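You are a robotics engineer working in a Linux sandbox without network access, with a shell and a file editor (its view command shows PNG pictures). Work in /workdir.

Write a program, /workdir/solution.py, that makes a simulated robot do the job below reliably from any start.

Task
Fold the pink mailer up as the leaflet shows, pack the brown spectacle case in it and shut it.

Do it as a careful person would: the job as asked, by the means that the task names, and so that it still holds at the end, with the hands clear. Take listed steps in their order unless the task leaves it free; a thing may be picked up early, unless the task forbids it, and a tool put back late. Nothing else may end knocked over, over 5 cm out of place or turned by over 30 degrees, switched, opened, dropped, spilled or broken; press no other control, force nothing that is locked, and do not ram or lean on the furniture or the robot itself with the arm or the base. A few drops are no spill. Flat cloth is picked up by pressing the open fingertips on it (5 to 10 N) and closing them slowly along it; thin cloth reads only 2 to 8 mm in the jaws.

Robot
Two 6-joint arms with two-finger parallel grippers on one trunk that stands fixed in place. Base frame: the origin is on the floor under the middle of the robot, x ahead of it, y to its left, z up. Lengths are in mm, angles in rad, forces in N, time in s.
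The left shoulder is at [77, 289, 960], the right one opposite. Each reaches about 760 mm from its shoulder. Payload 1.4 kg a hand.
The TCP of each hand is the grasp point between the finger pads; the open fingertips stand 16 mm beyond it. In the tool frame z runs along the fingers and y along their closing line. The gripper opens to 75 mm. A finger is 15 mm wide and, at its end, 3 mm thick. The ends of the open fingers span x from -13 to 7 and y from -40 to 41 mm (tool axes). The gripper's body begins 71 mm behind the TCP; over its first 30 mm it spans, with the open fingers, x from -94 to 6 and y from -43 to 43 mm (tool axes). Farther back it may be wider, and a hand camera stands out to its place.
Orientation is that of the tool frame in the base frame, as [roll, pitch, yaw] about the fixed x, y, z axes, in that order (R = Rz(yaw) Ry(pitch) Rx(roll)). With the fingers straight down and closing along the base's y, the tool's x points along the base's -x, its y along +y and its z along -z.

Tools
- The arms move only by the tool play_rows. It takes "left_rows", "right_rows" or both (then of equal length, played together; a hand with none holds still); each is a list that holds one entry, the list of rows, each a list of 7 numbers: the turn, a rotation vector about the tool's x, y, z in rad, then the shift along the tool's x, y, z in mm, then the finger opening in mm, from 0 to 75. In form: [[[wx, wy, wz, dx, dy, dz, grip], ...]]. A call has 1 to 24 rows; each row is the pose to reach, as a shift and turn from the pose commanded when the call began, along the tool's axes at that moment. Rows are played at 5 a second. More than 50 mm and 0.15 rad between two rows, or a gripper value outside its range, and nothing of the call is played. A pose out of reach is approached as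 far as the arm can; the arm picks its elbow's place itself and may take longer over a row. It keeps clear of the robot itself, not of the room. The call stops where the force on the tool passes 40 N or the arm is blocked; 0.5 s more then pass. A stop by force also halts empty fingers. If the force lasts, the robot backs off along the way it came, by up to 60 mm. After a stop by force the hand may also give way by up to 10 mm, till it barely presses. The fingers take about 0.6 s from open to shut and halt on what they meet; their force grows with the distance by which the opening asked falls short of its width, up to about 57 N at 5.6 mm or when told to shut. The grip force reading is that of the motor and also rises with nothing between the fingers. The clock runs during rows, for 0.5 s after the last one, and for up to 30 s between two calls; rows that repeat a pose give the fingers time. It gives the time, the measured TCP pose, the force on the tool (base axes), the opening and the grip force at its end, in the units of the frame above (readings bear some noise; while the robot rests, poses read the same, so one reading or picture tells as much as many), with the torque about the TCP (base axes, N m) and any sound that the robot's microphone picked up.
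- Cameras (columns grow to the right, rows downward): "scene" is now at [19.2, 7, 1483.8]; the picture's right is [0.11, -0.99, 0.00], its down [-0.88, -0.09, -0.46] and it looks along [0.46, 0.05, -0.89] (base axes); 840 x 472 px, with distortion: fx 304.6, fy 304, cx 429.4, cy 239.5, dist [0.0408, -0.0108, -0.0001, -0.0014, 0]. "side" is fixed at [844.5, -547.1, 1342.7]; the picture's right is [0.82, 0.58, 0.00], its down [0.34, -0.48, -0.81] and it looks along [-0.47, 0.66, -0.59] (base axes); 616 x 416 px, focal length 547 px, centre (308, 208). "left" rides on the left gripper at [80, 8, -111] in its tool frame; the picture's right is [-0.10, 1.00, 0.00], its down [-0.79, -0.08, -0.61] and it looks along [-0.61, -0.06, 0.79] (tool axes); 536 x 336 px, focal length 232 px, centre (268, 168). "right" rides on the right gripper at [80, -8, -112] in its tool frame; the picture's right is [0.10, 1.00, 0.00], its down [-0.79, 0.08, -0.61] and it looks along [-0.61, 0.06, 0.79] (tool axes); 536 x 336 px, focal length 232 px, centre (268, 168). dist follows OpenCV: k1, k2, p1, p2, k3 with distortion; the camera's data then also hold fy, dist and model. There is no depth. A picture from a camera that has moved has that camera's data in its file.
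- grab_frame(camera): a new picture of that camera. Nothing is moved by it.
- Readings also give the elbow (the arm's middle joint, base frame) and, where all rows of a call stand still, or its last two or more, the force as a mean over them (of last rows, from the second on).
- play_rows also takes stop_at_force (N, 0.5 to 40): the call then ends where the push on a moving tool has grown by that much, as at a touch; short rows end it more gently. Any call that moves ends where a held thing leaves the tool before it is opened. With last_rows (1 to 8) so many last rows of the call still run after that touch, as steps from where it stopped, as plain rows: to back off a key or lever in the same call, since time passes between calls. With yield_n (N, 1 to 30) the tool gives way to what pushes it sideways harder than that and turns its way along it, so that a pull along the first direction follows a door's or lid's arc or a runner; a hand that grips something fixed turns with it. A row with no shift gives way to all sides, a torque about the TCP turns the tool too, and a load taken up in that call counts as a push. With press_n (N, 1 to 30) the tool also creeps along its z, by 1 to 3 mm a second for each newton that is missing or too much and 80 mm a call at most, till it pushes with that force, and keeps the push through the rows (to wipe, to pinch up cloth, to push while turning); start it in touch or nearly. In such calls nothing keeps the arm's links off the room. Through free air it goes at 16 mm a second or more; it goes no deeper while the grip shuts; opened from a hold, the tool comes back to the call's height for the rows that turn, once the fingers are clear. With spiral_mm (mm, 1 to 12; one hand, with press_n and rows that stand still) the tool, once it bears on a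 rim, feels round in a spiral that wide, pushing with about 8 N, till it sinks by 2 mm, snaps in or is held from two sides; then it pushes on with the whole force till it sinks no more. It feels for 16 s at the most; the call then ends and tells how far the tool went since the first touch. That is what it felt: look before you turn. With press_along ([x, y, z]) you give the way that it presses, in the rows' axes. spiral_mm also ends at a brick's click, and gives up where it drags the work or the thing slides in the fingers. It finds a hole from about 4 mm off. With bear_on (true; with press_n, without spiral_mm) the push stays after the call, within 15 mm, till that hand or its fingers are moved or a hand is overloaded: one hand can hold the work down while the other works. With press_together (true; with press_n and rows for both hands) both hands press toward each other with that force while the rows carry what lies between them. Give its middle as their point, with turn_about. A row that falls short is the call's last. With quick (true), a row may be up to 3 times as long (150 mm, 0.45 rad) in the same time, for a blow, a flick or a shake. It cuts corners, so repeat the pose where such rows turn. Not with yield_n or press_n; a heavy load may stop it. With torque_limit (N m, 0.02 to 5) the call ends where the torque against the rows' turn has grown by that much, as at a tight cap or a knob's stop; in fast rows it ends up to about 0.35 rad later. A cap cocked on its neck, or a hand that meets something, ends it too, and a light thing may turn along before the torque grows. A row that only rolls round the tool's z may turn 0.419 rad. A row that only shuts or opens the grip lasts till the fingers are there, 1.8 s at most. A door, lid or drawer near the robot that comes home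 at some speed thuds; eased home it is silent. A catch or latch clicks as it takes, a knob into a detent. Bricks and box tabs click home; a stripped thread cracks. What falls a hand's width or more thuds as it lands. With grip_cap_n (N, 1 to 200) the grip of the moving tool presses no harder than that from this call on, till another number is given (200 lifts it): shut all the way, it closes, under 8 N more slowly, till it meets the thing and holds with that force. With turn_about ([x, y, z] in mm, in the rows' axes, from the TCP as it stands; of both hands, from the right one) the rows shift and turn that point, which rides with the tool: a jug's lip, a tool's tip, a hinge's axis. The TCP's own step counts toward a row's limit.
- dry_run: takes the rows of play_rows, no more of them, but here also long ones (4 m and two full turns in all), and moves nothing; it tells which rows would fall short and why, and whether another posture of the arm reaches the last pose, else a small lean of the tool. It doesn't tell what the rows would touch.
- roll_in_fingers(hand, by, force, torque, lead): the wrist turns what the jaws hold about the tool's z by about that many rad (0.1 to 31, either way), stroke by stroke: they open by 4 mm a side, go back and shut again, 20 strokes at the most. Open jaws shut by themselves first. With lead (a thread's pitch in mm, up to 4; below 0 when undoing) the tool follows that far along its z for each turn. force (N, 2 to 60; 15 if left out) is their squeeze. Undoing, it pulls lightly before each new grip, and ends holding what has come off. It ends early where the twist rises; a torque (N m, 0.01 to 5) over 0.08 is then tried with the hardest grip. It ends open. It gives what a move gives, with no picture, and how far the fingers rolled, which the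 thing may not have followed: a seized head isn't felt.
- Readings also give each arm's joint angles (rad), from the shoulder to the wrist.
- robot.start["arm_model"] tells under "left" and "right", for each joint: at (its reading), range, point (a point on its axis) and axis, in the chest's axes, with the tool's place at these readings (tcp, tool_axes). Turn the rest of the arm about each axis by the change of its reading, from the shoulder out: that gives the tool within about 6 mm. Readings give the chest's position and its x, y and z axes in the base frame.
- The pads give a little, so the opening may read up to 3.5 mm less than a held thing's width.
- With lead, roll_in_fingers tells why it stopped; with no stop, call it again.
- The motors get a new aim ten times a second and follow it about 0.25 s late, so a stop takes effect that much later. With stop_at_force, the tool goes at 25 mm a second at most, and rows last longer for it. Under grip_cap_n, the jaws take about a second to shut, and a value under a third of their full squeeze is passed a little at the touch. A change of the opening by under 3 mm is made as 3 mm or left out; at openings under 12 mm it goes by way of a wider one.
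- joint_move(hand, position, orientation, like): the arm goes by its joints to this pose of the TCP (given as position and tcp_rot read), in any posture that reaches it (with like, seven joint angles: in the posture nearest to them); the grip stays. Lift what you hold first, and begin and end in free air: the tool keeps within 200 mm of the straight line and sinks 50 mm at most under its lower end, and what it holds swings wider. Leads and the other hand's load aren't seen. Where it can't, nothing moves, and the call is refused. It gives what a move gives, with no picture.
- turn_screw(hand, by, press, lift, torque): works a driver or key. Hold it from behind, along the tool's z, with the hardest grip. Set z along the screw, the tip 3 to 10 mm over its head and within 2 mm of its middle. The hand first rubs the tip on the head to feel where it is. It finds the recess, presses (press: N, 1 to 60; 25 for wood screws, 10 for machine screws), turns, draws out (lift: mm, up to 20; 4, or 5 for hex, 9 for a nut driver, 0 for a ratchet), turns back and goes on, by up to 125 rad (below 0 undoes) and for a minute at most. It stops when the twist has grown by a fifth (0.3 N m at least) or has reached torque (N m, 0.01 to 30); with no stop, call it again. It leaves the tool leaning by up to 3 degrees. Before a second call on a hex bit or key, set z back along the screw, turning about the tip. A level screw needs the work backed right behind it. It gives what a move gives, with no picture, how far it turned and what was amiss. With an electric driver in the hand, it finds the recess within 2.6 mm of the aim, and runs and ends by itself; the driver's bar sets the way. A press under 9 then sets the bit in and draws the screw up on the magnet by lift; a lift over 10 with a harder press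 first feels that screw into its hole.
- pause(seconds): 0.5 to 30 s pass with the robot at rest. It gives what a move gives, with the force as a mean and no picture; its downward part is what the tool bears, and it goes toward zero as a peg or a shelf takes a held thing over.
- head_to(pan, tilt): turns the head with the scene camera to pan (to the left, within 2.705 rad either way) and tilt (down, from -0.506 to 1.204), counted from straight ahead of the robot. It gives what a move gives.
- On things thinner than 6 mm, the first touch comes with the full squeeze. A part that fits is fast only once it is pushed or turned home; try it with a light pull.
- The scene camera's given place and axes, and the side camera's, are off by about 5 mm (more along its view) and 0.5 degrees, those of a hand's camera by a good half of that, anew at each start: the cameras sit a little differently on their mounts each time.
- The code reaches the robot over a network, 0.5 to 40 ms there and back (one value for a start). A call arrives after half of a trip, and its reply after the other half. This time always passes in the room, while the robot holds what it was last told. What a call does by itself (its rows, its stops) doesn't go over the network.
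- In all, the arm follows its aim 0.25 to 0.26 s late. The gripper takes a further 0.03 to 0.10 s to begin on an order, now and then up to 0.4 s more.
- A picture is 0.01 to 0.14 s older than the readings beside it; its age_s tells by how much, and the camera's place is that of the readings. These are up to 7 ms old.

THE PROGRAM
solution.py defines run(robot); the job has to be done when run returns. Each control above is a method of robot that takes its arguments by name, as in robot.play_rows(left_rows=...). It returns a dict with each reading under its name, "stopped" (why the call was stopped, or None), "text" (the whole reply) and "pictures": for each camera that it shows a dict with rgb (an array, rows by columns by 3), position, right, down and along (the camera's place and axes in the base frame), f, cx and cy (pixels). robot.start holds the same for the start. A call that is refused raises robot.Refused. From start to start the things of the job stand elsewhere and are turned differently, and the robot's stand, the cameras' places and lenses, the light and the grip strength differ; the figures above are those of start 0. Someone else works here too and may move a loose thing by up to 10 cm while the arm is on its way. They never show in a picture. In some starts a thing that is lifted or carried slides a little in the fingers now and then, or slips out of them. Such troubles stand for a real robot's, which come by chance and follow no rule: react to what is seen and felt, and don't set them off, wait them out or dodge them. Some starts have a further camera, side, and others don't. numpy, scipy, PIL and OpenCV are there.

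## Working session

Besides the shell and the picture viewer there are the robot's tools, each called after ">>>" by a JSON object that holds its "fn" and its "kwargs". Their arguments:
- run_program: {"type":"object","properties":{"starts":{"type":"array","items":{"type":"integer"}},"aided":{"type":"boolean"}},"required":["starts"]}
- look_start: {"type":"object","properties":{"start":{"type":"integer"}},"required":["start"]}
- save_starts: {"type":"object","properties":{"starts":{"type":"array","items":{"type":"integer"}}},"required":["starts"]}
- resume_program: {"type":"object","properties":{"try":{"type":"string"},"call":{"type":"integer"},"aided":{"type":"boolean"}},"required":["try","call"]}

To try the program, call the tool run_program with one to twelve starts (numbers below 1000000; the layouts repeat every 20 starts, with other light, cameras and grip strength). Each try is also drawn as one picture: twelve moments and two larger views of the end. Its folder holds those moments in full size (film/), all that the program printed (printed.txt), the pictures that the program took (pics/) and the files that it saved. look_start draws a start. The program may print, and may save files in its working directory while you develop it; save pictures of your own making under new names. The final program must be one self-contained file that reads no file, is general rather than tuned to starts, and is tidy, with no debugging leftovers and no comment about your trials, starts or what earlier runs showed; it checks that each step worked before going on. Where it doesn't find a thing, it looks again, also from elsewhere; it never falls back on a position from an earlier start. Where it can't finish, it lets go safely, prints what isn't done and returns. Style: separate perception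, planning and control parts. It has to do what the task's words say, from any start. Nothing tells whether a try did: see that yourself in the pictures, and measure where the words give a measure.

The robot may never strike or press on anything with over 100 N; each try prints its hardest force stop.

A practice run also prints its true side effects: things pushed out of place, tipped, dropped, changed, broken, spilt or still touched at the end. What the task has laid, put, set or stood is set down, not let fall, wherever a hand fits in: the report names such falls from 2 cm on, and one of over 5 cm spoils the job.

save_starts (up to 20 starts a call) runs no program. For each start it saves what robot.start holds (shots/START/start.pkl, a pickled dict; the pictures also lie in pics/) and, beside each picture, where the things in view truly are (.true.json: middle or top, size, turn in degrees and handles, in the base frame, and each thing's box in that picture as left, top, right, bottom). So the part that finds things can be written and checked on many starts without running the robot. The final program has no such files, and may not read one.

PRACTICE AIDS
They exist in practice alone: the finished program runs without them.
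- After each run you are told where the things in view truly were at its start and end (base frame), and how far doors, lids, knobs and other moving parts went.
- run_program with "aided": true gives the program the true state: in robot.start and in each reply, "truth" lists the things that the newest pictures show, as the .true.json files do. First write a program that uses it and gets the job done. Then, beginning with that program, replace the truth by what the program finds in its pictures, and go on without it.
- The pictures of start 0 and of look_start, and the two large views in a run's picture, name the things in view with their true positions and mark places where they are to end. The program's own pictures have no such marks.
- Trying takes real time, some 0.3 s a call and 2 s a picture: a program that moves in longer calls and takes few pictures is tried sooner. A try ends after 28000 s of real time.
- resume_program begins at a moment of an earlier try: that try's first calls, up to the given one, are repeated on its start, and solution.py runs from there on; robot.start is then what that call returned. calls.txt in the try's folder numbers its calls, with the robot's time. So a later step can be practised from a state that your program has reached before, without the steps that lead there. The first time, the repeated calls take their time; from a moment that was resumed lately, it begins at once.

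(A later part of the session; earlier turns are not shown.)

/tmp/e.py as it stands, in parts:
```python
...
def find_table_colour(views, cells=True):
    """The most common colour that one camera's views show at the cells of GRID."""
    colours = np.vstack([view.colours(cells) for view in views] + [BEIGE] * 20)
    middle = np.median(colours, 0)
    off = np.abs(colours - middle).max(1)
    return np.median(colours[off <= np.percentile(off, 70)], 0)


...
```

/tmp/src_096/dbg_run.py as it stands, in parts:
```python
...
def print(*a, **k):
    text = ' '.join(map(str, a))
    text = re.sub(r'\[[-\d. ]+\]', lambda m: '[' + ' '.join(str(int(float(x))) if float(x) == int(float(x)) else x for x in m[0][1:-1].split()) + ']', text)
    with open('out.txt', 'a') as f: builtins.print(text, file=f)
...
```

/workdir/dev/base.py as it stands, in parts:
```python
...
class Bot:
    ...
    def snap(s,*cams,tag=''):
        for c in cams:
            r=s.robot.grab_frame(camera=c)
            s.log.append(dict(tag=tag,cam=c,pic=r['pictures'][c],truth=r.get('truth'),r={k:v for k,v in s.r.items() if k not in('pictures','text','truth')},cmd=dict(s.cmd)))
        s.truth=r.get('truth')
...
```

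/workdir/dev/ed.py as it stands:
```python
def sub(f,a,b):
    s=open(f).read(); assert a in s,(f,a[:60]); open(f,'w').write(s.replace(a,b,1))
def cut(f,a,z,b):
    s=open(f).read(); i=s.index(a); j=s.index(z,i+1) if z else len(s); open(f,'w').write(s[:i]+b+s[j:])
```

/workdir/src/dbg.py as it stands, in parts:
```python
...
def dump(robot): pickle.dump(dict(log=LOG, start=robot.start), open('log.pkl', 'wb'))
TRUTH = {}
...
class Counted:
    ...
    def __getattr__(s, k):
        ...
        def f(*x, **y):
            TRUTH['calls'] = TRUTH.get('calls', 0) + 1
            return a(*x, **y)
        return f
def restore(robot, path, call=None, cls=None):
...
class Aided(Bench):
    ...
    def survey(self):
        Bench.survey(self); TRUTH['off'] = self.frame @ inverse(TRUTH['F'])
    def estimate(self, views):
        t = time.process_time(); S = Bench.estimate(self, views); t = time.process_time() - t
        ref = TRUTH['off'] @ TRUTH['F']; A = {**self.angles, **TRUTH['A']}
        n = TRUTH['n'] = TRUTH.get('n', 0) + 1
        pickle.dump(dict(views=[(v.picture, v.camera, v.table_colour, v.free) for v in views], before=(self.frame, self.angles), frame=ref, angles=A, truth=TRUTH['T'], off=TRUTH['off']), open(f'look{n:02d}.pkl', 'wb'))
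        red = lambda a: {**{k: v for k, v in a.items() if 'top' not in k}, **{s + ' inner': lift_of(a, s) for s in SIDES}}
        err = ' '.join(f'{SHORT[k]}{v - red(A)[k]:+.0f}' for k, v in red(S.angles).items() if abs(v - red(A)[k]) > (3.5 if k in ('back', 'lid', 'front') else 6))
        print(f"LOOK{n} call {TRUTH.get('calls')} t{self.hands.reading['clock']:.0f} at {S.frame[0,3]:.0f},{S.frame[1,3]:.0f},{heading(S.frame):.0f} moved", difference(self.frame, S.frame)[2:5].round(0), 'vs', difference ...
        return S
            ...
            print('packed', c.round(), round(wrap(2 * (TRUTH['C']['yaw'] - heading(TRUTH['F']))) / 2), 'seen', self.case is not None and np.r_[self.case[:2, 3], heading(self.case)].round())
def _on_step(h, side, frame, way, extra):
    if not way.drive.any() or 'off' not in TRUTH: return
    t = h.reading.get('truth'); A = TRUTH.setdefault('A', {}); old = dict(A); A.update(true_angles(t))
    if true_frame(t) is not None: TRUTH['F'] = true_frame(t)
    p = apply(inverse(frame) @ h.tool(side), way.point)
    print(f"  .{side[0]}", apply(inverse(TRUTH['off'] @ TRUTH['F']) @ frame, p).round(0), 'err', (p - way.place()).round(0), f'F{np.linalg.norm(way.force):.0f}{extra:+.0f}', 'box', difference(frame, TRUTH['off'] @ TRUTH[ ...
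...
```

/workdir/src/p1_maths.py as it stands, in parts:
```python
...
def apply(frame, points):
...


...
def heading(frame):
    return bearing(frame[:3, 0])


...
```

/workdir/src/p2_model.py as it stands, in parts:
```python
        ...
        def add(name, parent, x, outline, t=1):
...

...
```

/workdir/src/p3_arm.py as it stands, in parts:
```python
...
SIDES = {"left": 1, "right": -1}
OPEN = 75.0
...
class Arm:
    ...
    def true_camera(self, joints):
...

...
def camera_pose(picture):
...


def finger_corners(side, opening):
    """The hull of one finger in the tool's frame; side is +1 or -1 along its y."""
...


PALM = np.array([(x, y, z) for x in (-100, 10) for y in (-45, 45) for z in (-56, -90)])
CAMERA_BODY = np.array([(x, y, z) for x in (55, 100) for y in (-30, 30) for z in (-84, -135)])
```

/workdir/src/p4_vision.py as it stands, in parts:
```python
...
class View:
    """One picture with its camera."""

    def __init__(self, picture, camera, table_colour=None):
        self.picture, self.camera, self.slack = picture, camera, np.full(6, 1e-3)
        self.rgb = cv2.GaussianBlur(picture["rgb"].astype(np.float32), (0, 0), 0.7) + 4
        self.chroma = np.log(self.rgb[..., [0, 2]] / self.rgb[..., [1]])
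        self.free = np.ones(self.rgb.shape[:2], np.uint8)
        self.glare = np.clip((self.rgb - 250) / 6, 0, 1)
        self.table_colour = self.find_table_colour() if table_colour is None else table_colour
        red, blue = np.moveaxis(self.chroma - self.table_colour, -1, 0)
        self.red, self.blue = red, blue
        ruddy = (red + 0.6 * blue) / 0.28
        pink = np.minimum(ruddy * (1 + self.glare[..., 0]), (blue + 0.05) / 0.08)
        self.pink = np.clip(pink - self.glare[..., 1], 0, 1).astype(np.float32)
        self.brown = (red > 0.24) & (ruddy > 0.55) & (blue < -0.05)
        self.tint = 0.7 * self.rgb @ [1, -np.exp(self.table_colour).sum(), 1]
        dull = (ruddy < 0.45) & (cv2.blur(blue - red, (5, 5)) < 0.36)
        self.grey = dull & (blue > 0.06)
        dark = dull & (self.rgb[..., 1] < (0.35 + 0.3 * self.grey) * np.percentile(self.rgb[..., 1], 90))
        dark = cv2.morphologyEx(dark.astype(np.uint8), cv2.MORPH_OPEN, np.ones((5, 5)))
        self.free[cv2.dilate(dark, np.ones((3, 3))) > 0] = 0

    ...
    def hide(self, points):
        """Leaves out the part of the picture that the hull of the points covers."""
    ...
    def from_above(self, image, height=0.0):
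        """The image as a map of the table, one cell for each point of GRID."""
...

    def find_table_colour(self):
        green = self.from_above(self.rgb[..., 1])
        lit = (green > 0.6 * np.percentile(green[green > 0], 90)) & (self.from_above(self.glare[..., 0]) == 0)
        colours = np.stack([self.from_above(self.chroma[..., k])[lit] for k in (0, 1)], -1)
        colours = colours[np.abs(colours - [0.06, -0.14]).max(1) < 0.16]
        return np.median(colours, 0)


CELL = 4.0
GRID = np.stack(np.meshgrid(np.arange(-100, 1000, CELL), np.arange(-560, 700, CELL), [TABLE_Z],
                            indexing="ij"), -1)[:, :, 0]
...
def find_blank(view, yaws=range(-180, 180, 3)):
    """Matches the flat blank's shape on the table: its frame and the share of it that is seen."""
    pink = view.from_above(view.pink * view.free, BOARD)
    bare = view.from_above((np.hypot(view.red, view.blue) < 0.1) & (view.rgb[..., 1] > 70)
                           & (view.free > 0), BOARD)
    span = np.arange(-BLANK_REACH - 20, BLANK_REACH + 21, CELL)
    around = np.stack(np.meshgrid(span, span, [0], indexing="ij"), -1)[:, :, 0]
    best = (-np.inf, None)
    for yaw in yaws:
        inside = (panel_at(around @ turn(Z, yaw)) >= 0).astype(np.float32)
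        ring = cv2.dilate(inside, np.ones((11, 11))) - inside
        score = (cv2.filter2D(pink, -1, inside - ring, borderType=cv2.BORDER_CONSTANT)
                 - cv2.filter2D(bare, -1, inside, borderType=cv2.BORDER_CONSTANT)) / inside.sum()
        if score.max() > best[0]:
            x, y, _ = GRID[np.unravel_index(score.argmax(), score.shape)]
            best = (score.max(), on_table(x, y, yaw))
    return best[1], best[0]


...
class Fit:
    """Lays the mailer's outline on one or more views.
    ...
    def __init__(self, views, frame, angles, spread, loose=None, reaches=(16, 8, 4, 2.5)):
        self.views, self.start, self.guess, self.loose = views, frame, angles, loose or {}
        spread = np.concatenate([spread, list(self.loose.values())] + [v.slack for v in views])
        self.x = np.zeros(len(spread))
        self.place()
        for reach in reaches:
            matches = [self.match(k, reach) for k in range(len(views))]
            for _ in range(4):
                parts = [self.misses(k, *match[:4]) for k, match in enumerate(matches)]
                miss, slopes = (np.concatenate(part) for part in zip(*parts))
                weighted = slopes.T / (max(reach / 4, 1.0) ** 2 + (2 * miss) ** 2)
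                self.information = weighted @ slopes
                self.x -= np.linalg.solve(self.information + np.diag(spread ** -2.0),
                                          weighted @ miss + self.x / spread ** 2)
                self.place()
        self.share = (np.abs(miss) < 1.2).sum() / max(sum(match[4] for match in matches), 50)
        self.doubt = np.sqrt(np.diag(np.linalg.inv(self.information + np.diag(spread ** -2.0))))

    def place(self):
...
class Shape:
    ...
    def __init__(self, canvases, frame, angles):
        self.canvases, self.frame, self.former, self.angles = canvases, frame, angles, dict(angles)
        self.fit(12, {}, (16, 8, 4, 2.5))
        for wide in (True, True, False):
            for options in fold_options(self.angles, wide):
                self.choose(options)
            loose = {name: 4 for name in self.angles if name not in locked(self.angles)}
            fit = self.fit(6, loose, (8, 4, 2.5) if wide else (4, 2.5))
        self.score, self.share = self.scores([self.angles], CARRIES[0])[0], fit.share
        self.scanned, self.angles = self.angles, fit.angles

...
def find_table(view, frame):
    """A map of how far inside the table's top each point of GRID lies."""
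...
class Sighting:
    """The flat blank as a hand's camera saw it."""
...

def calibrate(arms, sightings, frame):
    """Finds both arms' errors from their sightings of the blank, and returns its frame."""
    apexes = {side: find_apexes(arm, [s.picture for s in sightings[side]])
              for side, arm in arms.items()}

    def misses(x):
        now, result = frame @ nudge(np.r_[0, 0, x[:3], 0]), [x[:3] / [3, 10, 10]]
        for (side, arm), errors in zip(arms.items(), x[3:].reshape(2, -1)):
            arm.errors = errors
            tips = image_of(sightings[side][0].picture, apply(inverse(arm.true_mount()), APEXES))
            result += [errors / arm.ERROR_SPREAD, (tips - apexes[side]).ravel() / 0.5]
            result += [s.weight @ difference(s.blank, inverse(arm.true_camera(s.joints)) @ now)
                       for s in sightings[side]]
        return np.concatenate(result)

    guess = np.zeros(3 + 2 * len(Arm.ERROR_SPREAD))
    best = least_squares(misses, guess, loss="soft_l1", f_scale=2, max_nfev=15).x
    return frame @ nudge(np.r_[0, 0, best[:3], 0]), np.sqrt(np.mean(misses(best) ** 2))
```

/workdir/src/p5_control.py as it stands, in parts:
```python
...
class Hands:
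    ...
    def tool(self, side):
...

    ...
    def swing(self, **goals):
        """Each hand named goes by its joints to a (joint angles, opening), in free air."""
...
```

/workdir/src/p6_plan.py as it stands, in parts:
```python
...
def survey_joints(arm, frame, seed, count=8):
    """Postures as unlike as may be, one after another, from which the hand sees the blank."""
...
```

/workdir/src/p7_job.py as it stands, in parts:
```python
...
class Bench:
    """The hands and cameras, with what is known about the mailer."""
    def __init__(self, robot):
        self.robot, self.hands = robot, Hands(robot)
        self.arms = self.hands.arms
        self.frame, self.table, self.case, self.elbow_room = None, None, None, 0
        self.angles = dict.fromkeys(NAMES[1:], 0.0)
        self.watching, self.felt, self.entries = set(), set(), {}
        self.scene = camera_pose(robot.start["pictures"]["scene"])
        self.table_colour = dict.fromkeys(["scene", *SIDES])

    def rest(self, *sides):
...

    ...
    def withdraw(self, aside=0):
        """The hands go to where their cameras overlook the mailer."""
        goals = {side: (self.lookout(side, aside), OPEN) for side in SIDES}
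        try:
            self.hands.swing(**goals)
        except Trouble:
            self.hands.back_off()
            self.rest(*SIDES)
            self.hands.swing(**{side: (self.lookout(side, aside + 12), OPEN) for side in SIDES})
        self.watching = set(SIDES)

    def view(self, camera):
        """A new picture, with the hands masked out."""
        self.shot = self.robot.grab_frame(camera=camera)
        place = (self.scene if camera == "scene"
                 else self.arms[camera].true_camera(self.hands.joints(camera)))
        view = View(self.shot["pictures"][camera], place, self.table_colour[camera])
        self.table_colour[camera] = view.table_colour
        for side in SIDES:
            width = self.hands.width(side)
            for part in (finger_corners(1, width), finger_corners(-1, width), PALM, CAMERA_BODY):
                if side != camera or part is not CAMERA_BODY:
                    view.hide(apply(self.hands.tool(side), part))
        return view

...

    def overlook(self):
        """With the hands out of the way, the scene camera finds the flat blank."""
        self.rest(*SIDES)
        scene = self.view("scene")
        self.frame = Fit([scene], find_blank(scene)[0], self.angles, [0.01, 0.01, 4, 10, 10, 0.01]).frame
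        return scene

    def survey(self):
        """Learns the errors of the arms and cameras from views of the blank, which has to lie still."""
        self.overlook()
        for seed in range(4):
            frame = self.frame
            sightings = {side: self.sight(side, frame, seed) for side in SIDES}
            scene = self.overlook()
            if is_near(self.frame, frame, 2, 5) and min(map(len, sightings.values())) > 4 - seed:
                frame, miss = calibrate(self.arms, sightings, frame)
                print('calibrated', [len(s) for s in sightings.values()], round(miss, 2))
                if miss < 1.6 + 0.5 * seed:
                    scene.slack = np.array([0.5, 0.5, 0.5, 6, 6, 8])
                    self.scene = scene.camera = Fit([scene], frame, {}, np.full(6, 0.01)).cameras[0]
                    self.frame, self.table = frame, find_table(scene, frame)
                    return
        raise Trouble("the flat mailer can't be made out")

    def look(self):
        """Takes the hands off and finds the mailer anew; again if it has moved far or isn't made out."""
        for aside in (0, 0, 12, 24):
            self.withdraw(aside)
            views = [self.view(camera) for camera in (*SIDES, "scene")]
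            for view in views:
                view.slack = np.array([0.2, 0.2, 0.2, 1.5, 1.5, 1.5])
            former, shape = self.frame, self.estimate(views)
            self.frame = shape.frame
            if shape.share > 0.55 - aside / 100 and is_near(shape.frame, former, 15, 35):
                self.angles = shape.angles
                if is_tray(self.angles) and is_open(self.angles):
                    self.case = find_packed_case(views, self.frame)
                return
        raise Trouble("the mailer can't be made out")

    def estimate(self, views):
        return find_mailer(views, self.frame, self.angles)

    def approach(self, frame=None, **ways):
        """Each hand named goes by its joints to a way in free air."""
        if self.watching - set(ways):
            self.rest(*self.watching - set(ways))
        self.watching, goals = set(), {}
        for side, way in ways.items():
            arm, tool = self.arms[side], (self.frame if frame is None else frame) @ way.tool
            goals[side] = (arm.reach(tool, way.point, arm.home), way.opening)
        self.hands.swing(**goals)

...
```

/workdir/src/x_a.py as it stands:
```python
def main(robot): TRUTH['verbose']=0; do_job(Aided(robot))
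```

```bash
cd /workdir; cat > dev/cast.py <<'E'
import glob,pickle,json,sys,warnings
warnings.simplefilter('ignore')
exec(''.join(open(f).read() for f in sorted(glob.glob('/workdir/dev/bak132/p[1-4]_*.py'))))
from PIL import Image
def new(self,bare):
    green = self.from_above(self.rgb[..., 1]) * bare
    lit = (green > 0.6 * np.percentile(green[green > 0], 90)) & (self.from_above(self.glare[..., 0]) == 0)
    colours = np.stack([self.from_above(self.chroma[..., k])[lit] for k in (0, 1)], -1)
    if len(colours)<30: return np.full(2,np.nan),0
    return commonest(colours), lit.sum()
def commonest(colours):
    some = colours[::1 + len(colours) // 400]
    alike = np.abs(some - some[:, None]).max(-1) < 0.03
    return np.median(some[alike[alike.sum(1).argmax()]], 0)
def load(f):
    p=json.load(open(f[:-4]+'.json')); p['rgb']=np.array(Image.open(f).convert('RGB')); return p
D=[];E=[]; seen=set()
NEAR=(GRID[...,0]>350)&(GRID[...,0]<800)&(GRID[...,1]>-350)&(GRID[...,1]<50)
for d in glob.glob('shots/*'):
    p=load(d+'/pics/000_scene.png'); v=View(p,camera_pose(p)); a,(b,n)=v.table_colour,new(v,NEAR); D.append(np.abs(a-b).max())
    if not D[-1]<.025: print(d,a.round(2),b.round(2),n)
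print(len(D),np.nanpercentile(D,[50,90])); D=[]
for d in glob.glob('runs/1[0-3]*'):
    if d.split('_')[1] in seen or len(glob.glob(f'{d}/pics/0[0-4]?_right.png'))<4: continue
    seen.add(d.split('_')[1])
    p=load(sorted(glob.glob(f'{d}/pics/0[0-4]?_scene.png'))[1]); s=View(p,camera_pose(p)); F=find_blank(s,range(-180,180,6))[0]
    bare=(find_table(s,F)>0)&(s.from_above(cv2.blur(np.hypot(s.red,s.blue),(3,3)))<.06)&(np.linalg.norm(GRID-F[:3,3],axis=-1)<450)
    bare=distance_transform_edt(bare)*CELL>20
    e=np.abs(s.table_colour-new(s,NEAR)[0]).max()
    if e>.015: print('scene',d,e)
    for c in ('left','right'):
        A=[];B=[]
        for f in sorted(glob.glob(f'{d}/pics/0[0-4]?_{c}.png'))[1:9]:
            p=load(f); v=View(p,camera_pose(p),np.zeros(2)); A.append(v.find_table_colour()); B.append(new(v,bare)[0])
        m=np.nanmedian(B,0); D.append(np.abs(A[0]-m).max()); E.append(np.abs(B[0]-m).max())
        if not np.abs(B-m).max()<.035: print(d,c,m.round(2),(100*np.abs(B-m).max(1)).round())
print(len(D),np.nanpercentile(D,[50,90,100]),np.nanpercentile(E,[50,90,100]))
E
OMP_NUM_THREADS=1 python3 dev/cast.py
```

```text
shots/2020 [-0.04 -0.06] [0.22 0.06] 6411
shots/26 [ 0.06 -0.12] [ 0.04 -0.07] 4361
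shots/2018 [ 0.09 -0.18] [ 0.35 -0.06] 4833
shots/1006 [ 0.02 -0.07] [-0.01  0.02] 3408
shots/2038 [ 0.05 -0.08] [0.19 0.01] 6020
shots/2001 [ 0.06 -0.15] [ 0.31 -0.01] 4223
shots/2040 [ 0.03 -0.13] [0.29 0.  ] 6245
shots/58 [ 0.05 -0.15] [ 0.3  -0.01] 5968
shots/2078 [ 0.03 -0.09] [0.3  0.03] 6004
shots/2021 [ 0.08 -0.14] [0.34 0.  ] 4908
shots/2058 [ 0.14 -0.21] [ 0.37 -0.07] 6208
144 [0.00333642 0.01592711]
runs/102_start35 right [ 0.05 -0.12] [0. 0. 0. 0. 0. 1. 6. 7.]
runs/106_start30 left [ 0.03 -0.05] [10.  0.  1.  0.  0.  0.  1.  1.]
runs/106_start30 right [ 0.03 -0.05] [ 0.  0.  1.  0.  1.  1.  1. 12.]
runs/102_start20 right [-0.04 -0.09] [ 0.  0.  1.  0.  1.  0.  2. 11.]
runs/131_start62 left [ 0.03 -0.12] [11.  0.  0.  0.  0.  1.  0.  0.]
runs/124_start51 right [ 0.04 -0.16] [ 6.  1.  9.  0.  1.  0. 10. nan]
runs/124_start41 right [-0.02 -0.09] [2. 0. 1. 0. 0. 1. 0. 4.]
scene runs/124_start40 0.016665395
runs/131_start66 right [ 0.04 -0.12] [16.  2.  2.  1.  1.  1.  1.  1.]
92 [0.00521381 0.02760844 0.09062208] [0.00254725 0.01073775 0.16266505]
```

```bash
cd /workdir/src; cat > /tmp/e.py <<'E'
exec(open('/workdir/dev/ed.py').read())
sub('p4_vision.py','''        self.doubt = np.sqrt(np.diag(np.linalg.inv(self.information + np.diag(spread ** -2.0))))
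''','')
sub('p4_vision.py','self.scanned, self.angles = self.angles, fit.angles','self.angles = fit.angles')
sub('p4_vision.py','camera, table_colour=None):','camera):')
sub('p4_vision.py','''        self.table_colour = self.find_table_colour() if table_colour is None else table_colour
        red, blue = np.moveaxis(self.chroma - self.table_colour, -1, 0)
''','''
    def sort_colours(self, table_colour):
        """Tells pink, brown and the robot's greys by how they differ from the table's colour."""
        red, blue = np.moveaxis(self.chroma - table_colour, -1, 0)
''')
sub('p4_vision.py','-np.exp(self.table_colour).sum()','-np.exp(table_colour).sum()')
cut('p4_vision.py','    def find_table_colour(self):','CELL = 4.0','''    def colours(self, cells=True):
        """The colours at those of the cells of GRID that are well lit, but don't glare."""
        green = self.from_above(self.rgb[..., 1])
        lit = cells & (green > 0.6 * np.percentile(green[green > 0], 90))
        lit &= self.from_above(self.glare[..., 0]) == 0
        return np.stack([self.from_above(self.chroma[..., k])[lit] for k in (0, 1)], -1)


def find_beige(scene):
    """The table's colour in the scene camera."""
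    colours = scene.colours()
    return np.median(colours[np.abs(colours - [0.06, -0.14]).max(1) < 0.16], 0)


def find_table_colour(views, scene, frame):
    """The table's colour in a camera of any cast, taken where the scene shows the table bare."""
    bare = ((find_table(scene, frame) > 0) & (np.linalg.norm(GRID - frame[:3, 3], axis=-1) < 450)
            & (scene.from_above(cv2.blur(np.hypot(scene.red, scene.blue), (3, 3))) < 0.06))
    samples = [view.colours(distance_transform_edt(bare) * CELL > 20) for view in views]
    medians = [np.median(colours, 0) for colours in samples if len(colours) > 30]
    return np.median(medians, 0) if medians else find_beige(scene)


''')
sub('p7_job.py','self.table_colour = dict.fromkeys(["scene", *SIDES])','self.table_colour = {}')
cut('p7_job.py','    def view(self, camera):','    def overlook','''    def snap(self, camera):
        """A new picture, with the hands masked out."""
        picture = self.robot.grab_frame(camera=camera)["pictures"][camera]
        view = View(picture, self.scene if camera == "scene"
                    else self.arms[camera].true_camera(self.hands.joints(camera)))
        for side in SIDES:
            width = self.hands.width(side)
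            for part in (finger_corners(1, width), finger_corners(-1, width), PALM, CAMERA_BODY):
                if side != camera or part is not CAMERA_BODY:
                    view.hide(apply(self.hands.tool(side), part))
        return view

    def view(self, camera):
        view = self.snap(camera)
        view.sort_colours(self.table_colour[camera])
        return view

    def sight(self, side, scene, seed):
        """A hand's camera looks at the flat blank from many postures."""
        views = {}
        for joints in survey_joints(self.arms[side], self.frame, seed):
            try:
                self.hands.swing(**{side: (joints, OPEN)})
            except Trouble:
                continue
            views[self.snap(side)] = self.hands.joints(side)
        self.rest(side)
        self.table_colour[side] = find_table_colour(views, scene, self.frame)
        for view in views:
            view.sort_colours(self.table_colour[side])
        return find_sightings(views, self.frame)

''')
sub('p7_job.py','''        self.overlook()
        for seed in range(4):
            frame = self.frame
            sightings = {side: self.sight(side, frame, seed) for side in SIDES}
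''','''        self.rest(*SIDES)
        self.table_colour["scene"] = find_beige(self.snap("scene"))
        scene = self.overlook()
        for seed in range(4):
            frame = self.frame
            sightings = {side: self.sight(side, scene, seed) for side in SIDES}
''')
sub('p4_vision.py','def calibrate(arms','''def find_sightings(views, frame):
    """The sightings of the blank in those of the views, given with their joints, that show it."""
    sightings = []
    for view, joints in views.items():
        guess = find_blank(view, heading(frame) + np.arange(-12, 13, 3))
        fit = Fit([view], guess, {}, [4, 4, 4, 15, 15, 15], reaches=(24, 16, 8, 4, 2.5))
        if fit.share > 0.65:
            sightings.append(Sighting(joints, view, fit))
    return sightings


def calibrate(arms''')
sub('p4_vision.py','''"""Matches the flat blank's shape on the table: its frame and the share of it that is seen."""''','''"""The frame on the table at which the flat blank's shape matches best."""''')
sub('p4_vision.py','return best[1], best[0]','return best[1]')
sub('p7_job.py','find_blank(scene)[0]','find_blank(scene)')
sub('p7_job.py','self.estimate(views)','find_mailer(views, self.frame, self.angles)')
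cut('p7_job.py','    def estimate(self','    def approach','')
# debug harness
sub('dbg.py','''            return a(*x, **y)
''','''            s.last = a(*x, **y); return s.last
''')
sub('dbg.py','''    def view(self, camera):
        v = Bench.view(self, camera); t = self.shot.get('truth')''','''    def snap(self, camera):
        v = Bench.snap(self, camera); t = self.robot.last.get('truth'); v.name = camera; TRUTH['bench'] = lambda: self
        if 'off' not in TRUTH:
            SURVEY.append((camera, v.picture, v.camera, v.free.copy(), self.hands.joints(camera) if camera in SIDES else None))''')
sub('dbg.py','''        Bench.survey(self); TRUTH['off']''','''        try: Bench.survey(self)
        finally: pickle.dump((self.robot.start, SURVEY, TRUTH['F']), open('survey.pkl', 'wb'))
        TRUTH['off']''')
sub('dbg.py','S = Bench.estimate(self, views)','S = _find_mailer(views, self.frame, self.angles)')
sub('dbg.py','v.table_colour, v.free','self.table_colour[v.name], v.free')
sub('dbg.py','def _on_step','''SURVEY = []; _find_mailer = find_mailer
def find_mailer(views, frame, angles): return TRUTH['bench']().estimate(views)
def _on_step''')
E
python3 /tmp/e.py; ./mk x_a.py; grep -n "table_colour\|find_blank" p*.py
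```

```text
p4_vision.py:29:    def sort_colours(self, table_colour):
p4_vision.py:31:        red, blue = np.moveaxis(self.chroma - table_colour, -1, 0)
p4_vision.py:37:        self.tint = 0.7 * self.rgb @ [1, -np.exp(table_colour).sum(), 1]
p4_vision.py:78:def find_table_colour(views, scene, frame):
p4_vision.py:96:def find_blank(view, yaws=range(-180, 180, 3)):
p4_vision.py:506:        guess = find_blank(view, heading(frame) + np.arange(-12, 13, 3))
p7_job.py:20:        self.table_colour = {}
p7_job.py:65:        view.sort_colours(self.table_colour[camera])
p7_job.py:78:        self.table_colour[side] = find_table_colour(views, scene, self.frame)
p7_job.py:80:            view.sort_colours(self.table_colour[side])
p7_job.py:87:        self.frame = Fit([scene], find_blank(scene), self.angles, [0.01, 0.01, 4, 10, 10, 0.01]).frame
p7_job.py:93:        self.table_colour["scene"] = find_beige(self.snap("scene"))
```

>>> {"fn": "run_program", "kwargs": {"starts": [2072,2036,1001,2002,2026,1009,1013,2076,2037,24], "aided": true}}

```text
start 2072: the program ran to its end; ended at 271 s after 150 calls; force stops 0; side effects: none; picture: runs/138_start2072/film.png
truly, at the start (base frame, mm): pink mailer middle [407.0, 110.0, 741.0], turned -17.0 degrees; brown spectacle case middle [624.0, -93.0, 756.0], turned -149.0 degrees; pink mailer inside top [408.0, 114.0, 743.0], turned -17.0 degrees; pink mailer left back ear middle [317.0, 222.0, 741.0], turned to 0.0 degrees (shut 90.0, open 0.0); pink mailer left outer wall middle [289.0, 147.0, 741.0], turned to -0.0 degrees (shut 90.0, open 0.0); pink mailer back wall middle [431.0, 188.0, 741.0], turned to -0.0 degrees (shut 90.0, open 0.0); pink mailer left wall top middle [261.0, 155.0, 741.0], turned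 to 0.0 degrees (shut 90.0, open 0.0); pink mailer left lid wing middle [355.0, 298.0, 741.0], turned to 0.0 degrees (shut 90.0, open 0.0); pink mailer left inner wall middle [234.0, 164.0, 741.0], turned to 0.0 degrees (shut 90.0, open 0.0); pink mailer lid middle [455.0, 265.0, 741.0], turned to -0.0 degrees (shut 90.0, open 0.0); pink mailer left front ear middle [269.0, 68.0, 741.0], turned to -0.0 degrees (shut 90.0, open 0.0); pink mailer front wall middle [383.0, 32.0, 741.0], turned to 0.0 degrees (shut 90.0, open 0.0); pink mailer tuck flap middle [478.0, 338.0, 741.0], turned to -0.0 degrees (shut 90.0, open 0.0); pink mailer right back ear middle [545.0, 152.0, 741.0], turned to 0.0 degrees (shut 90.0, open 0.0); pink mailer right lid wing middle [556.0, 235.0, 741.0], turned to 0.0 degrees (shut 90.0, open 0.0); pink mailer right outer wall middle [526.0, 73.0, 741.0], turned to -0.0 degrees (shut 90.0, open 0.0)
truly, at the end (base frame, mm): pink mailer middle [407.0, 110.0, 741.0], turned -17.0 degrees; brown spectacle case middle [624.0, -93.0, 756.0], turned -149.0 degrees; pink mailer inside top [408.0, 114.0, 743.0], turned -17.0 degrees; pink mailer left lid wing middle [355.0, 298.0, 741.0], turned to 0.0 degrees (shut 90.0, open 0.0); pink mailer left back ear middle [317.0, 222.0, 741.0], turned to 0.0 degrees (shut 90.0, open 0.0); pink mailer tuck flap middle [478.0, 338.0, 741.0], turned to -0.0 degrees (shut 90.0, open 0.0); pink mailer left inner wall middle [234.0, 164.0, 741.0], turned to 0.0 degrees (shut 90.0, open 0.0); pink mailer lid middle [455.0, 265.0, 741.0], turned to -0.0 degrees (shut 90.0, open 0.0); pink mailer left wall top middle [261.0, 155.0, 741.0], turned to 0.0 degrees (shut 90.0, open 0.0); pink mailer left outer wall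 middle [289.0, 147.0, 741.0], turned to -0.0 degrees (shut 90.0, open 0.0); pink mailer back wall middle [431.0, 188.0, 741.0], turned to -0.0 degrees (shut 90.0, open 0.0); pink mailer left front ear middle [269.0, 68.0, 741.0], turned to -0.0 degrees (shut 90.0, open 0.0); pink mailer right lid wing middle [556.0, 235.0, 741.0], turned to 0.0 degrees (shut 90.0, open 0.0); leaflet middle [654.0, 377.0, 873.0], turned -37.0 degrees; pink mailer right back ear middle [545.0, 152.0, 741.0], turned to 0.0 degrees (shut 90.0, open 0.0); pink mailer front wall middle [383.0, 32.0, 741.0], turned to 0.0 degrees (shut 90.0, open 0.0)
truly, parts that move: pink mailer left back ear turns from 90 (shut) to 0 (open) degrees: 0 at the start, 0 to 0 on the way, 0 at the end; pink mailer left outer wall turns from 90 (shut) to 0 (open) degrees: -0 at the start, -0 to -0 on the way, -0 at the end; pink mailer back wall turns from 90 (shut) to 0 (open) degrees: -0 at the start, -0 to -0 on the way, -0 at the end; pink mailer left wall top turns from 90 (shut) to 0 (open) degrees: 0 at the start, 0 to 0 on the way, 0 at the end; pink mailer left lid wing turns from 90 (shut) to 0 (open) degrees: 0 at the start, 0 to 0 on the way, 0 at the end; pink mailer left inner wall turns from 90 (shut) to 0 (open) degrees: 0 at the start, 0 to 0 on the way, 0 at the end; pink mailer lid turns from 90 (shut) to 0 (open) degrees: -0 at the start, -0 to -0 on the way, -0 at the end; pink mailer left front ear turns from 90 (shut) to 0 (open) degrees: -0 at the start, -0 to -0 on the way, -0 at the end

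start 2036: the program ran to its end; ended at 1227 s after 697 calls; force stops 0; side effects: none; picture: runs/138_start2036/film.png
truly, at the start (base frame, mm): pink mailer middle [252.0, 124.0, 741.0], turned -47.0 degrees; brown spectacle case middle [535.0, 34.0, 756.0], turned -141.0 degrees; pink mailer inside top [255.0, 127.0, 743.0], turned -47.0 degrees; pink mailer right front ear middle [274.0, -18.0, 741.0], turned to -0.0 degrees (shut 90.0, open 0.0); pink mailer lid middle [371.0, 235.0, 741.0], turned to -0.0 degrees (shut 90.0, open 0.0); pink mailer tuck flap middle [427.0, 287.0, 741.0], turned to -0.0 degrees (shut 90.0, open 0.0); pink mailer left lid wing middle [300.0, 313.0, 741.0], turned to 0.0 degrees (shut 90.0, open 0.0); pink mailer right outer wall middle [336.0, 34.0, 741.0], turned to -0.0 degrees (shut 90.0, open 0.0); pink mailer right wall top middle [356.0, 13.0, 741.0], turned to 0.0 degrees (shut 90.0, open 0.0); pink mailer back wall middle [312.0, 180.0, 741.0], turned to -0.0 degrees (shut 90.0, open 0.0); pink mailer right inner wall middle [375.0, -8.0, 741.0], turned to 0.0 degrees (shut 90.0, open 0.0); pink mailer right lid wing middle [444.0, 159.0, 741.0], turned to 0.0 degrees (shut 90.0, open 0.0); pink mailer front wall middle [192.0, 69.0, 741.0], turned to 0.0 degrees (shut 90.0, open 0.0); pink mailer left back ear middle [230.0, 267.0, 741.0], turned to 0.0 degrees (shut 90.0, open 0.0); leaflet middle [576.0, 379.0, 873.0], turned -47.0 degrees; pink mailer right back ear middle [392.0, 92.0, 741.0], turned to 0.0 degrees (shut 90.0, open 0.0)
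truly, at the end (base frame, mm): pink mailer middle [405.0, 6.0, 741.0], turned -89.0 degrees; brown spectacle case middle [404.0, 6.0, 759.0], turned -88.0 degrees; pink mailer inside top [409.0, 6.0, 743.0], turned -89.0 degrees; leaflet middle [576.0, 379.0, 873.0], turned -47.0 degrees; pink mailer left wall top middle [404.0, 101.0, 793.0], turned to 88.3 degrees (shut 90.0, open 0.0); pink mailer right wall top middle [407.0, -89.0, 793.0], turned to 80.1 degrees (shut 90.0, open 0.0); pink mailer left front ear middle [372.0, 101.0, 766.0], turned to 89.5 degrees (shut 90.0, open 0.0); pink mailer right front ear middle [375.0, -89.0, 766.0], turned to 89.5 degrees (shut 90.0, open 0.0); pink mailer left outer wall middle [404.0, 105.0, 767.0], turned to 89.4 degrees (shut 90.0, open 0.0); pink mailer right outer wall middle [407.0, -92.0, 767.0], turned to 89.5 degrees (shut 90.0, open 0.0); pink mailer left inner wall middle [404.0, 98.0, 768.0], turned to 90.9 degrees (shut 90.0, open 0.0); pink mailer right inner wall middle [407.0, -85.0, 769.0], turned to 98.9 degrees (shut 90.0, open 0.0); pink mailer left lid wing middle [404.0, 91.0, 772.0], turned to 97.9 degrees (shut 90.0, open 0.0); pink mailer right lid wing middle [406.0, -78.0, 772.0], turned to 98.2 degrees (shut 90.0, open 0.0); pink mailer left back ear middle [435.0, 102.0, 765.0], turned to 89.5 degrees (shut 90.0, open 0.0); pink mailer right back ear middle [438.0, -88.0, 765.0], turned to 89.5 degrees (shut 90.0, open 0.0)
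truly, parts that move: pink mailer right front ear turns from 90 (shut) to 0 (open) degrees: -0 at the start, -74.3 to 153.7 on the way, 89.5 at the end; pink mailer lid turns from 90 (shut) to 0 (open) degrees: -0 at the start, -3.2 to 91.1 on the way, 91.1 at the end; pink mailer tuck flap turns from 90 (shut) to 0 (open) degrees: -0 at the start, -0 to 131.4 on the way, 88.4 at the end; pink mailer left lid wing turns from 90 (shut) to 0 (open) degrees: 0 at the start, 0 to 172 on the way, 97.9 at the end; pink mailer right outer wall turns from 90 (shut) to 0 (open) degrees: -0 at the start, -0.1 to 90.7 on the way, 89.5 at the end; pink mailer right wall top turns from 90 (shut) to 0 (open) degrees: 0 at the start, -0.1 to 92.4 on the way, 80.1 at the end; pink mailer back wall turns from 90 (shut) to 0 (open) degrees: -0 at the start, -0.1 to 143.1 on the way, 91.3 at the end; pink mailer right inner wall turns from 90 (shut) to 0 (open) degrees: 0 at the start, -0.1 to 118.7 on the way, 98.9 at the end

start 1001: the program ran to its end; ended at 1263 s after 723 calls; force stops 0; side effects: none; picture: runs/138_start1001/film.png
truly, at the start (base frame, mm): pink mailer middle [473.0, 84.0, 741.0], turned -68.0 degrees; brown spectacle case middle [722.0, -30.0, 756.0], turned -129.0 degrees; pink mailer inside top [477.0, 86.0, 743.0], turned -68.0 degrees; pink mailer left front ear middle [354.0, 166.0, 741.0], turned to -0.0 degrees (shut 90.0, open 0.0); pink mailer left wall top middle [417.0, 226.0, 741.0], turned to 0.0 degrees (shut 90.0, open 0.0); pink mailer left inner wall middle [407.0, 253.0, 741.0], turned to 0.0 degrees (shut 90.0, open 0.0); pink mailer left outer wall middle [428.0, 199.0, 741.0], turned to -0.0 degrees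 (shut 90.0, open 0.0); pink mailer left back ear middle [504.0, 225.0, 741.0], turned to 0.0 degrees (shut 90.0, open 0.0); pink mailer front wall middle [397.0, 54.0, 741.0], turned to 0.0 degrees (shut 90.0, open 0.0); pink mailer back wall middle [550.0, 114.0, 741.0], turned to -0.0 degrees (shut 90.0, open 0.0); pink mailer left lid wing middle [587.0, 242.0, 741.0], turned to 0.0 degrees (shut 90.0, open 0.0); pink mailer lid middle [624.0, 144.0, 741.0], turned to -0.0 degrees (shut 90.0, open 0.0); pink mailer right front ear middle [442.0, -57.0, 741.0], turned to -0.0 degrees (shut 90.0, open 0.0); pink mailer right outer wall middle [519.0, -31.0, 741.0], turned to -0.0 degrees (shut 90.0, open 0.0); pink mailer right back ear middle [592.0, 3.0, 741.0], turned to 0.0 degrees (shut 90.0, open 0.0); pink mailer right wall top middle [529.0, -58.0, 741.0], turned to 0.0 degrees (shut 90.0, open 0.0)
truly, at the end (base frame, mm): pink mailer middle [398.0, 62.0, 741.0], turned -84.0 degrees; brown spectacle case middle [409.0, 64.0, 759.0], turned -82.0 degrees; pink mailer inside top [402.0, 63.0, 743.0], turned -84.0 degrees; pink mailer left wall top middle [388.0, 157.0, 793.0], turned to 85.4 degrees (shut 90.0, open 0.0); pink mailer left front ear middle [356.0, 154.0, 766.0], turned to 89.5 degrees (shut 90.0, open 0.0); pink mailer left outer wall middle [388.0, 160.0, 767.0], turned to 89.5 degrees (shut 90.0, open 0.0); pink mailer left inner wall middle [388.0, 153.0, 768.0], turned to 93.8 degrees (shut 90.0, open 0.0); pink mailer left lid wing middle [389.0, 145.0, 772.0], turned to 102.3 degrees (shut 90.0, open 0.0); pink mailer left back ear middle [419.0, 160.0, 765.0], turned to 89.5 degrees (shut 90.0, open 0.0); pink mailer lid middle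 [398.0, 62.0, 790.0], turned to 90.9 degrees (shut 90.0, open 0.0); pink mailer front wall middle [341.0, 56.0, 767.0], turned to 88.9 degrees (shut 90.0, open 0.0); pink mailer tuck flap middle [344.0, 56.0, 766.0], turned to 88.6 degrees (shut 90.0, open 0.0); pink mailer right wall top middle [408.0, -32.0, 793.0], turned to 77.8 degrees (shut 90.0, open 0.0); pink mailer right front ear middle [376.0, -36.0, 766.0], turned to 89.5 degrees (shut 90.0, open 0.0); pink mailer back wall middle [454.0, 68.0, 767.0], turned to 91.5 degrees (shut 90.0, open 0.0); pink mailer right outer wall middle [408.0, -36.0, 767.0], turned to 89.6 degrees (shut 90.0, open 0.0)
truly, parts that move: pink mailer left front ear turns from 90 (shut) to 0 (open) degrees: -0 at the start, -38.5 to 154 on the way, 89.5 at the end; pink mailer left wall top turns from 90 (shut) to 0 (open) degrees: 0 at the start, -0.1 to 105.9 on the way, 85.4 at the end; pink mailer left inner wall turns from 90 (shut) to 0 (open) degrees: 0 at the start, -5.3 to 109.5 on the way, 93.8 at the end; pink mailer left outer wall turns from 90 (shut) to 0 (open) degrees: -0 at the start, -3 to 90.6 on the way, 89.5 at the end; pink mailer left back ear turns from 90 (shut) to 0 (open) degrees: 0 at the start, -19.9 to 156.6 on the way, 89.5 at the end; pink mailer front wall turns from 90 (shut) to 0 (open) degrees: 0 at the start, 0 to 149.7 on the way, 88.9 at the end; pink mailer back wall turns from 90 (shut) to 0 (open) degrees: -0 at the start, -0.2 to 143.7 on the way, 91.5 at the end; pink mailer left lid wing turns from 90 (shut) to 0 (open) degrees: 0 at the start, 0 to 172 on the way, 102.3 at the end

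start 2002: the program ran to its end; ended at 1205 s after 690 calls; force stops 0; side effects: none; picture: runs/138_start2002/film.png
truly, at the start (base frame, mm): pink mailer middle [283.0, 103.0, 741.0], turned -9.0 degrees; brown spectacle case middle [575.0, -129.0, 756.0], turned -60.0 degrees; pink mailer inside top [284.0, 107.0, 743.0], turned -9.0 degrees; pink mailer back wall middle [296.0, 185.0, 741.0], turned to -0.0 degrees (shut 90.0, open 0.0); pink mailer lid middle [308.0, 264.0, 741.0], turned to -0.0 degrees (shut 90.0, open 0.0); pink mailer left back ear middle [177.0, 201.0, 741.0], turned to 0.0 degrees (shut 90.0, open 0.0); pink mailer right back ear middle [414.0, 165.0, 741.0], turned to 0.0 degrees (shut 90.0, open 0.0); pink mailer left outer wall middle [161.0, 122.0, 741.0], turned to -0.0 degrees (shut 90.0, open 0.0); pink mailer front wall middle [271.0, 22.0, 741.0], turned to 0.0 degrees (shut 90.0, open 0.0); pink mailer right outer wall middle [406.0, 85.0, 741.0], turned to -0.0 degrees (shut 90.0, open 0.0); pink mailer left lid wing middle [204.0, 281.0, 741.0], turned to 0.0 degrees (shut 90.0, open 0.0); pink mailer right lid wing middle [412.0, 250.0, 741.0], turned to 0.0 degrees (shut 90.0, open 0.0); pink mailer left wall top middle [132.0, 126.0, 741.0], turned to 0.0 degrees (shut 90.0, open 0.0); pink mailer right wall top middle [434.0, 80.0, 741.0], turned to 0.0 degrees (shut 90.0, open 0.0); pink mailer left front ear middle [153.0, 41.0, 741.0], turned to -0.0 degrees (shut 90.0, open 0.0); pink mailer right front ear middle [389.0, 5.0, 741.0], turned to -0.0 degrees (shut 90.0, open 0.0)
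truly, at the end (base frame, mm): pink mailer middle [379.0, 6.0, 741.0], turned -86.0 degrees; brown spectacle case middle [389.0, 3.0, 759.0], turned 95.0 degrees; pink mailer inside top [383.0, 6.0, 743.0], turned -86.0 degrees; pink mailer left wall top middle [372.0, 101.0, 793.0], turned to 83.5 degrees (shut 90.0, open 0.0); leaflet middle [583.0, 359.0, 873.0], turned -46.0 degrees; pink mailer right wall top middle [387.0, -89.0, 793.0], turned to 82.8 degrees (shut 90.0, open 0.0); pink mailer left front ear middle [340.0, 98.0, 766.0], turned to 89.5 degrees (shut 90.0, open 0.0); pink mailer right front ear middle [355.0, -91.0, 766.0], turned to 89.5 degrees (shut 90.0, open 0.0); pink mailer left outer wall middle [372.0, 104.0, 767.0], turned to 89.5 degrees (shut 90.0, open 0.0); pink mailer left inner wall middle [372.0, 97.0, 768.0], turned to 95.6 degrees (shut 90.0, open 0.0); pink mailer right outer wall middle [387.0, -92.0, 767.0], turned to 89.5 degrees (shut 90.0, open 0.0); pink mailer left lid wing middle [373.0, 91.0, 772.0], turned to 97.2 degrees (shut 90.0, open 0.0); pink mailer right inner wall middle [387.0, -85.0, 768.0], turned to 96.3 degrees (shut 90.0, open 0.0); pink mailer left back ear middle [403.0, 103.0, 765.0], turned to 89.5 degrees (shut 90.0, open 0.0); pink mailer right lid wing middle [386.0, -78.0, 772.0], turned to 97.6 degrees (shut 90.0, open 0.0); pink mailer right back ear middle [418.0, -86.0, 765.0], turned to 89.5 degrees (shut 90.0, open 0.0)
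truly, parts that move: pink mailer back wall turns from 90 (shut) to 0 (open) degrees: -0 at the start, -0.1 to 143.4 on the way, 91.3 at the end; pink mailer lid turns from 90 (shut) to 0 (open) degrees: -0 at the start, -4.6 to 91.1 on the way, 91.1 at the end; pink mailer left back ear turns from 90 (shut) to 0 (open) degrees: 0 at the start, -19.3 to 157.1 on the way, 89.5 at the end; pink mailer right back ear turns from 90 (shut) to 0 (open) degrees: 0 at the start, -6 to 156.7 on the way, 89.5 at the end; pink mailer left outer wall turns from 90 (shut) to 0 (open) degrees: -0 at the start, -8.2 to 90.5 on the way, 89.5 at the end; pink mailer front wall turns from 90 (shut) to 0 (open) degrees: 0 at the start, -0.2 to 160.6 on the way, 89.1 at the end; pink mailer right outer wall turns from 90 (shut) to 0 (open) degrees: -0 at the start, -0.1 to 90.5 on the way, 89.5 at the end; pink mailer left lid wing turns from 90 (shut) to 0 (open) degrees: 0 at the start, 0 to 172 on the way, 97.2 at the end

start 2026: the program ran to its end; ended at 1201 s after 674 calls; force stops 0; side effects: none; picture: runs/138_start2026/film.png
truly, at the start (base frame, mm): pink mailer middle [375.0, 155.0, 741.0], turned -53.0 degrees; brown spectacle case middle [625.0, 82.0, 756.0], turned -34.0 degrees; pink mailer inside top [378.0, 157.0, 743.0], turned -53.0 degrees; pink mailer left outer wall middle [301.0, 254.0, 741.0], turned to -0.0 degrees (shut 90.0, open 0.0); pink mailer left wall top middle [283.0, 277.0, 741.0], turned to 0.0 degrees (shut 90.0, open 0.0); pink mailer left inner wall middle [266.0, 300.0, 741.0], turned to 0.0 degrees (shut 90.0, open 0.0); pink mailer left front ear middle [239.0, 202.0, 741.0], turned to -0.0 degrees (shut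 90.0, open 0.0); pink mailer left back ear middle [368.0, 299.0, 741.0], turned to 0.0 degrees (shut 90.0, open 0.0); pink mailer front wall middle [310.0, 106.0, 741.0], turned to 0.0 degrees (shut 90.0, open 0.0); pink mailer back wall middle [441.0, 204.0, 741.0], turned to -0.0 degrees (shut 90.0, open 0.0); pink mailer left lid wing middle [443.0, 338.0, 741.0], turned to 0.0 degrees (shut 90.0, open 0.0); pink mailer lid middle [505.0, 253.0, 741.0], turned to -0.0 degrees (shut 90.0, open 0.0); pink mailer right outer wall middle [450.0, 56.0, 741.0], turned to -0.0 degrees (shut 90.0, open 0.0); pink mailer right front ear middle [383.0, 11.0, 741.0], turned to -0.0 degrees (shut 90.0, open 0.0); pink mailer right back ear middle [512.0, 108.0, 741.0], turned to 0.0 degrees (shut 90.0, open 0.0); pink mailer right wall top middle [467.0, 33.0, 741.0], turned to 0.0 degrees (shut 90.0, open 0.0)
truly, at the end (base frame, mm): pink mailer middle [390.0, 61.0, 741.0], turned -81.0 degrees; brown spectacle case middle [401.0, 63.0, 759.0], turned 99.0 degrees; pink mailer inside top [394.0, 62.0, 743.0], turned -81.0 degrees; pink mailer left wall top middle [376.0, 155.0, 793.0], turned to 87.2 degrees (shut 90.0, open 0.0); pink mailer left front ear middle [344.0, 151.0, 766.0], turned to 89.5 degrees (shut 90.0, open 0.0); pink mailer left outer wall middle [375.0, 159.0, 767.0], turned to 89.4 degrees (shut 90.0, open 0.0); pink mailer left inner wall middle [376.0, 152.0, 768.0], turned to 92.0 degrees (shut 90.0, open 0.0); pink mailer left lid wing middle [377.0, 145.0, 772.0], turned to 97.6 degrees (shut 90.0, open 0.0); pink mailer left back ear middle [407.0, 160.0, 765.0], turned to 89.5 degrees (shut 90.0, open 0.0); pink mailer lid middle [390.0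, 61.0, 790.0], turned to 91.1 degrees (shut 90.0, open 0.0); pink mailer front wall middle [334.0, 53.0, 767.0], turned to 89.1 degrees (shut 90.0, open 0.0); pink mailer tuck flap middle [337.0, 53.0, 766.0], turned to 88.4 degrees (shut 90.0, open 0.0); pink mailer back wall middle [445.0, 70.0, 767.0], turned to 91.3 degrees (shut 90.0, open 0.0); pink mailer right front ear middle [372.0, -38.0, 766.0], turned to 89.5 degrees (shut 90.0, open 0.0); pink mailer right wall top middle [404.0, -33.0, 793.0], turned to 86.0 degrees (shut 90.0, open 0.0); pink mailer right outer wall middle [405.0, -36.0, 767.0], turned to 89.5 degrees (shut 90.0, open 0.0)
truly, parts that move: pink mailer left outer wall turns from 90 (shut) to 0 (open) degrees: -0 at the start, -3.2 to 90.5 on the way, 89.4 at the end; pink mailer left wall top turns from 90 (shut) to 0 (open) degrees: 0 at the start, -0.1 to 99 on the way, 87.2 at the end; pink mailer left inner wall turns from 90 (shut) to 0 (open) degrees: 0 at the start, 0 to 108 on the way, 92 at the end; pink mailer left front ear turns from 90 (shut) to 0 (open) degrees: -0 at the start, -66.1 to 172 on the way, 89.5 at the end; pink mailer left back ear turns from 90 (shut) to 0 (open) degrees: 0 at the start, -23.5 to 156.3 on the way, 89.5 at the end; pink mailer front wall turns from 90 (shut) to 0 (open) degrees: 0 at the start, 0 to 157.9 on the way, 89.1 at the end; pink mailer back wall turns from 90 (shut) to 0 (open) degrees: -0 at the start, -0.2 to 145.1 on the way, 91.3 at the end; pink mailer left lid wing turns from 90 (shut) to 0 (open) degrees: 0 at the start, 0 to 172 on the way, 97.6 at the end

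start 1009: the program ran to its end; ended at 1165 s after 678 calls; force stops 0; side effects: none; picture: runs/138_start1009/film.png
truly, at the start (base frame, mm): pink mailer middle [378.0, 250.0, 741.0], turned -15.0 degrees; brown spectacle case middle [622.0, -6.0, 756.0], turned -87.0 degrees; pink mailer inside top [379.0, 253.0, 743.0], turned -15.0 degrees; pink mailer left outer wall middle [258.0, 282.0, 741.0], turned to -0.0 degrees (shut 90.0, open 0.0); pink mailer left wall top middle [230.0, 289.0, 741.0], turned to 0.0 degrees (shut 90.0, open 0.0); pink mailer left inner wall middle [203.0, 296.0, 741.0], turned to 0.0 degrees (shut 90.0, open 0.0); pink mailer left back ear middle [283.0, 358.0, 741.0], turned to 0.0 degrees (shut 90.0, open 0.0); pink mailer left front ear middle [241.0, 202.0, 741.0], turned to -0.0 degrees (shut 90.0, open 0.0); pink mailer back wall middle [399.0, 329.0, 741.0], turned to -0.0 degrees (shut 90.0, open 0.0); pink mailer front wall middle [357.0, 171.0, 741.0], turned to 0.0 degrees (shut 90.0, open 0.0); pink mailer left lid wing middle [318.0, 435.0, 741.0], turned to 0.0 degrees (shut 90.0, open 0.0); pink mailer lid middle [420.0, 406.0, 741.0], turned to -0.0 degrees (shut 90.0, open 0.0); pink mailer right outer wall middle [497.0, 217.0, 741.0], turned to -0.0 degrees (shut 90.0, open 0.0); pink mailer right back ear middle [514.0, 297.0, 741.0], turned to 0.0 degrees (shut 90.0, open 0.0); pink mailer right front ear middle [472.0, 141.0, 741.0], turned to -0.0 degrees (shut 90.0, open 0.0); pink mailer tuck flap middle [440.0, 481.0, 741.0], turned to -0.0 degrees (shut 90.0, open 0.0)
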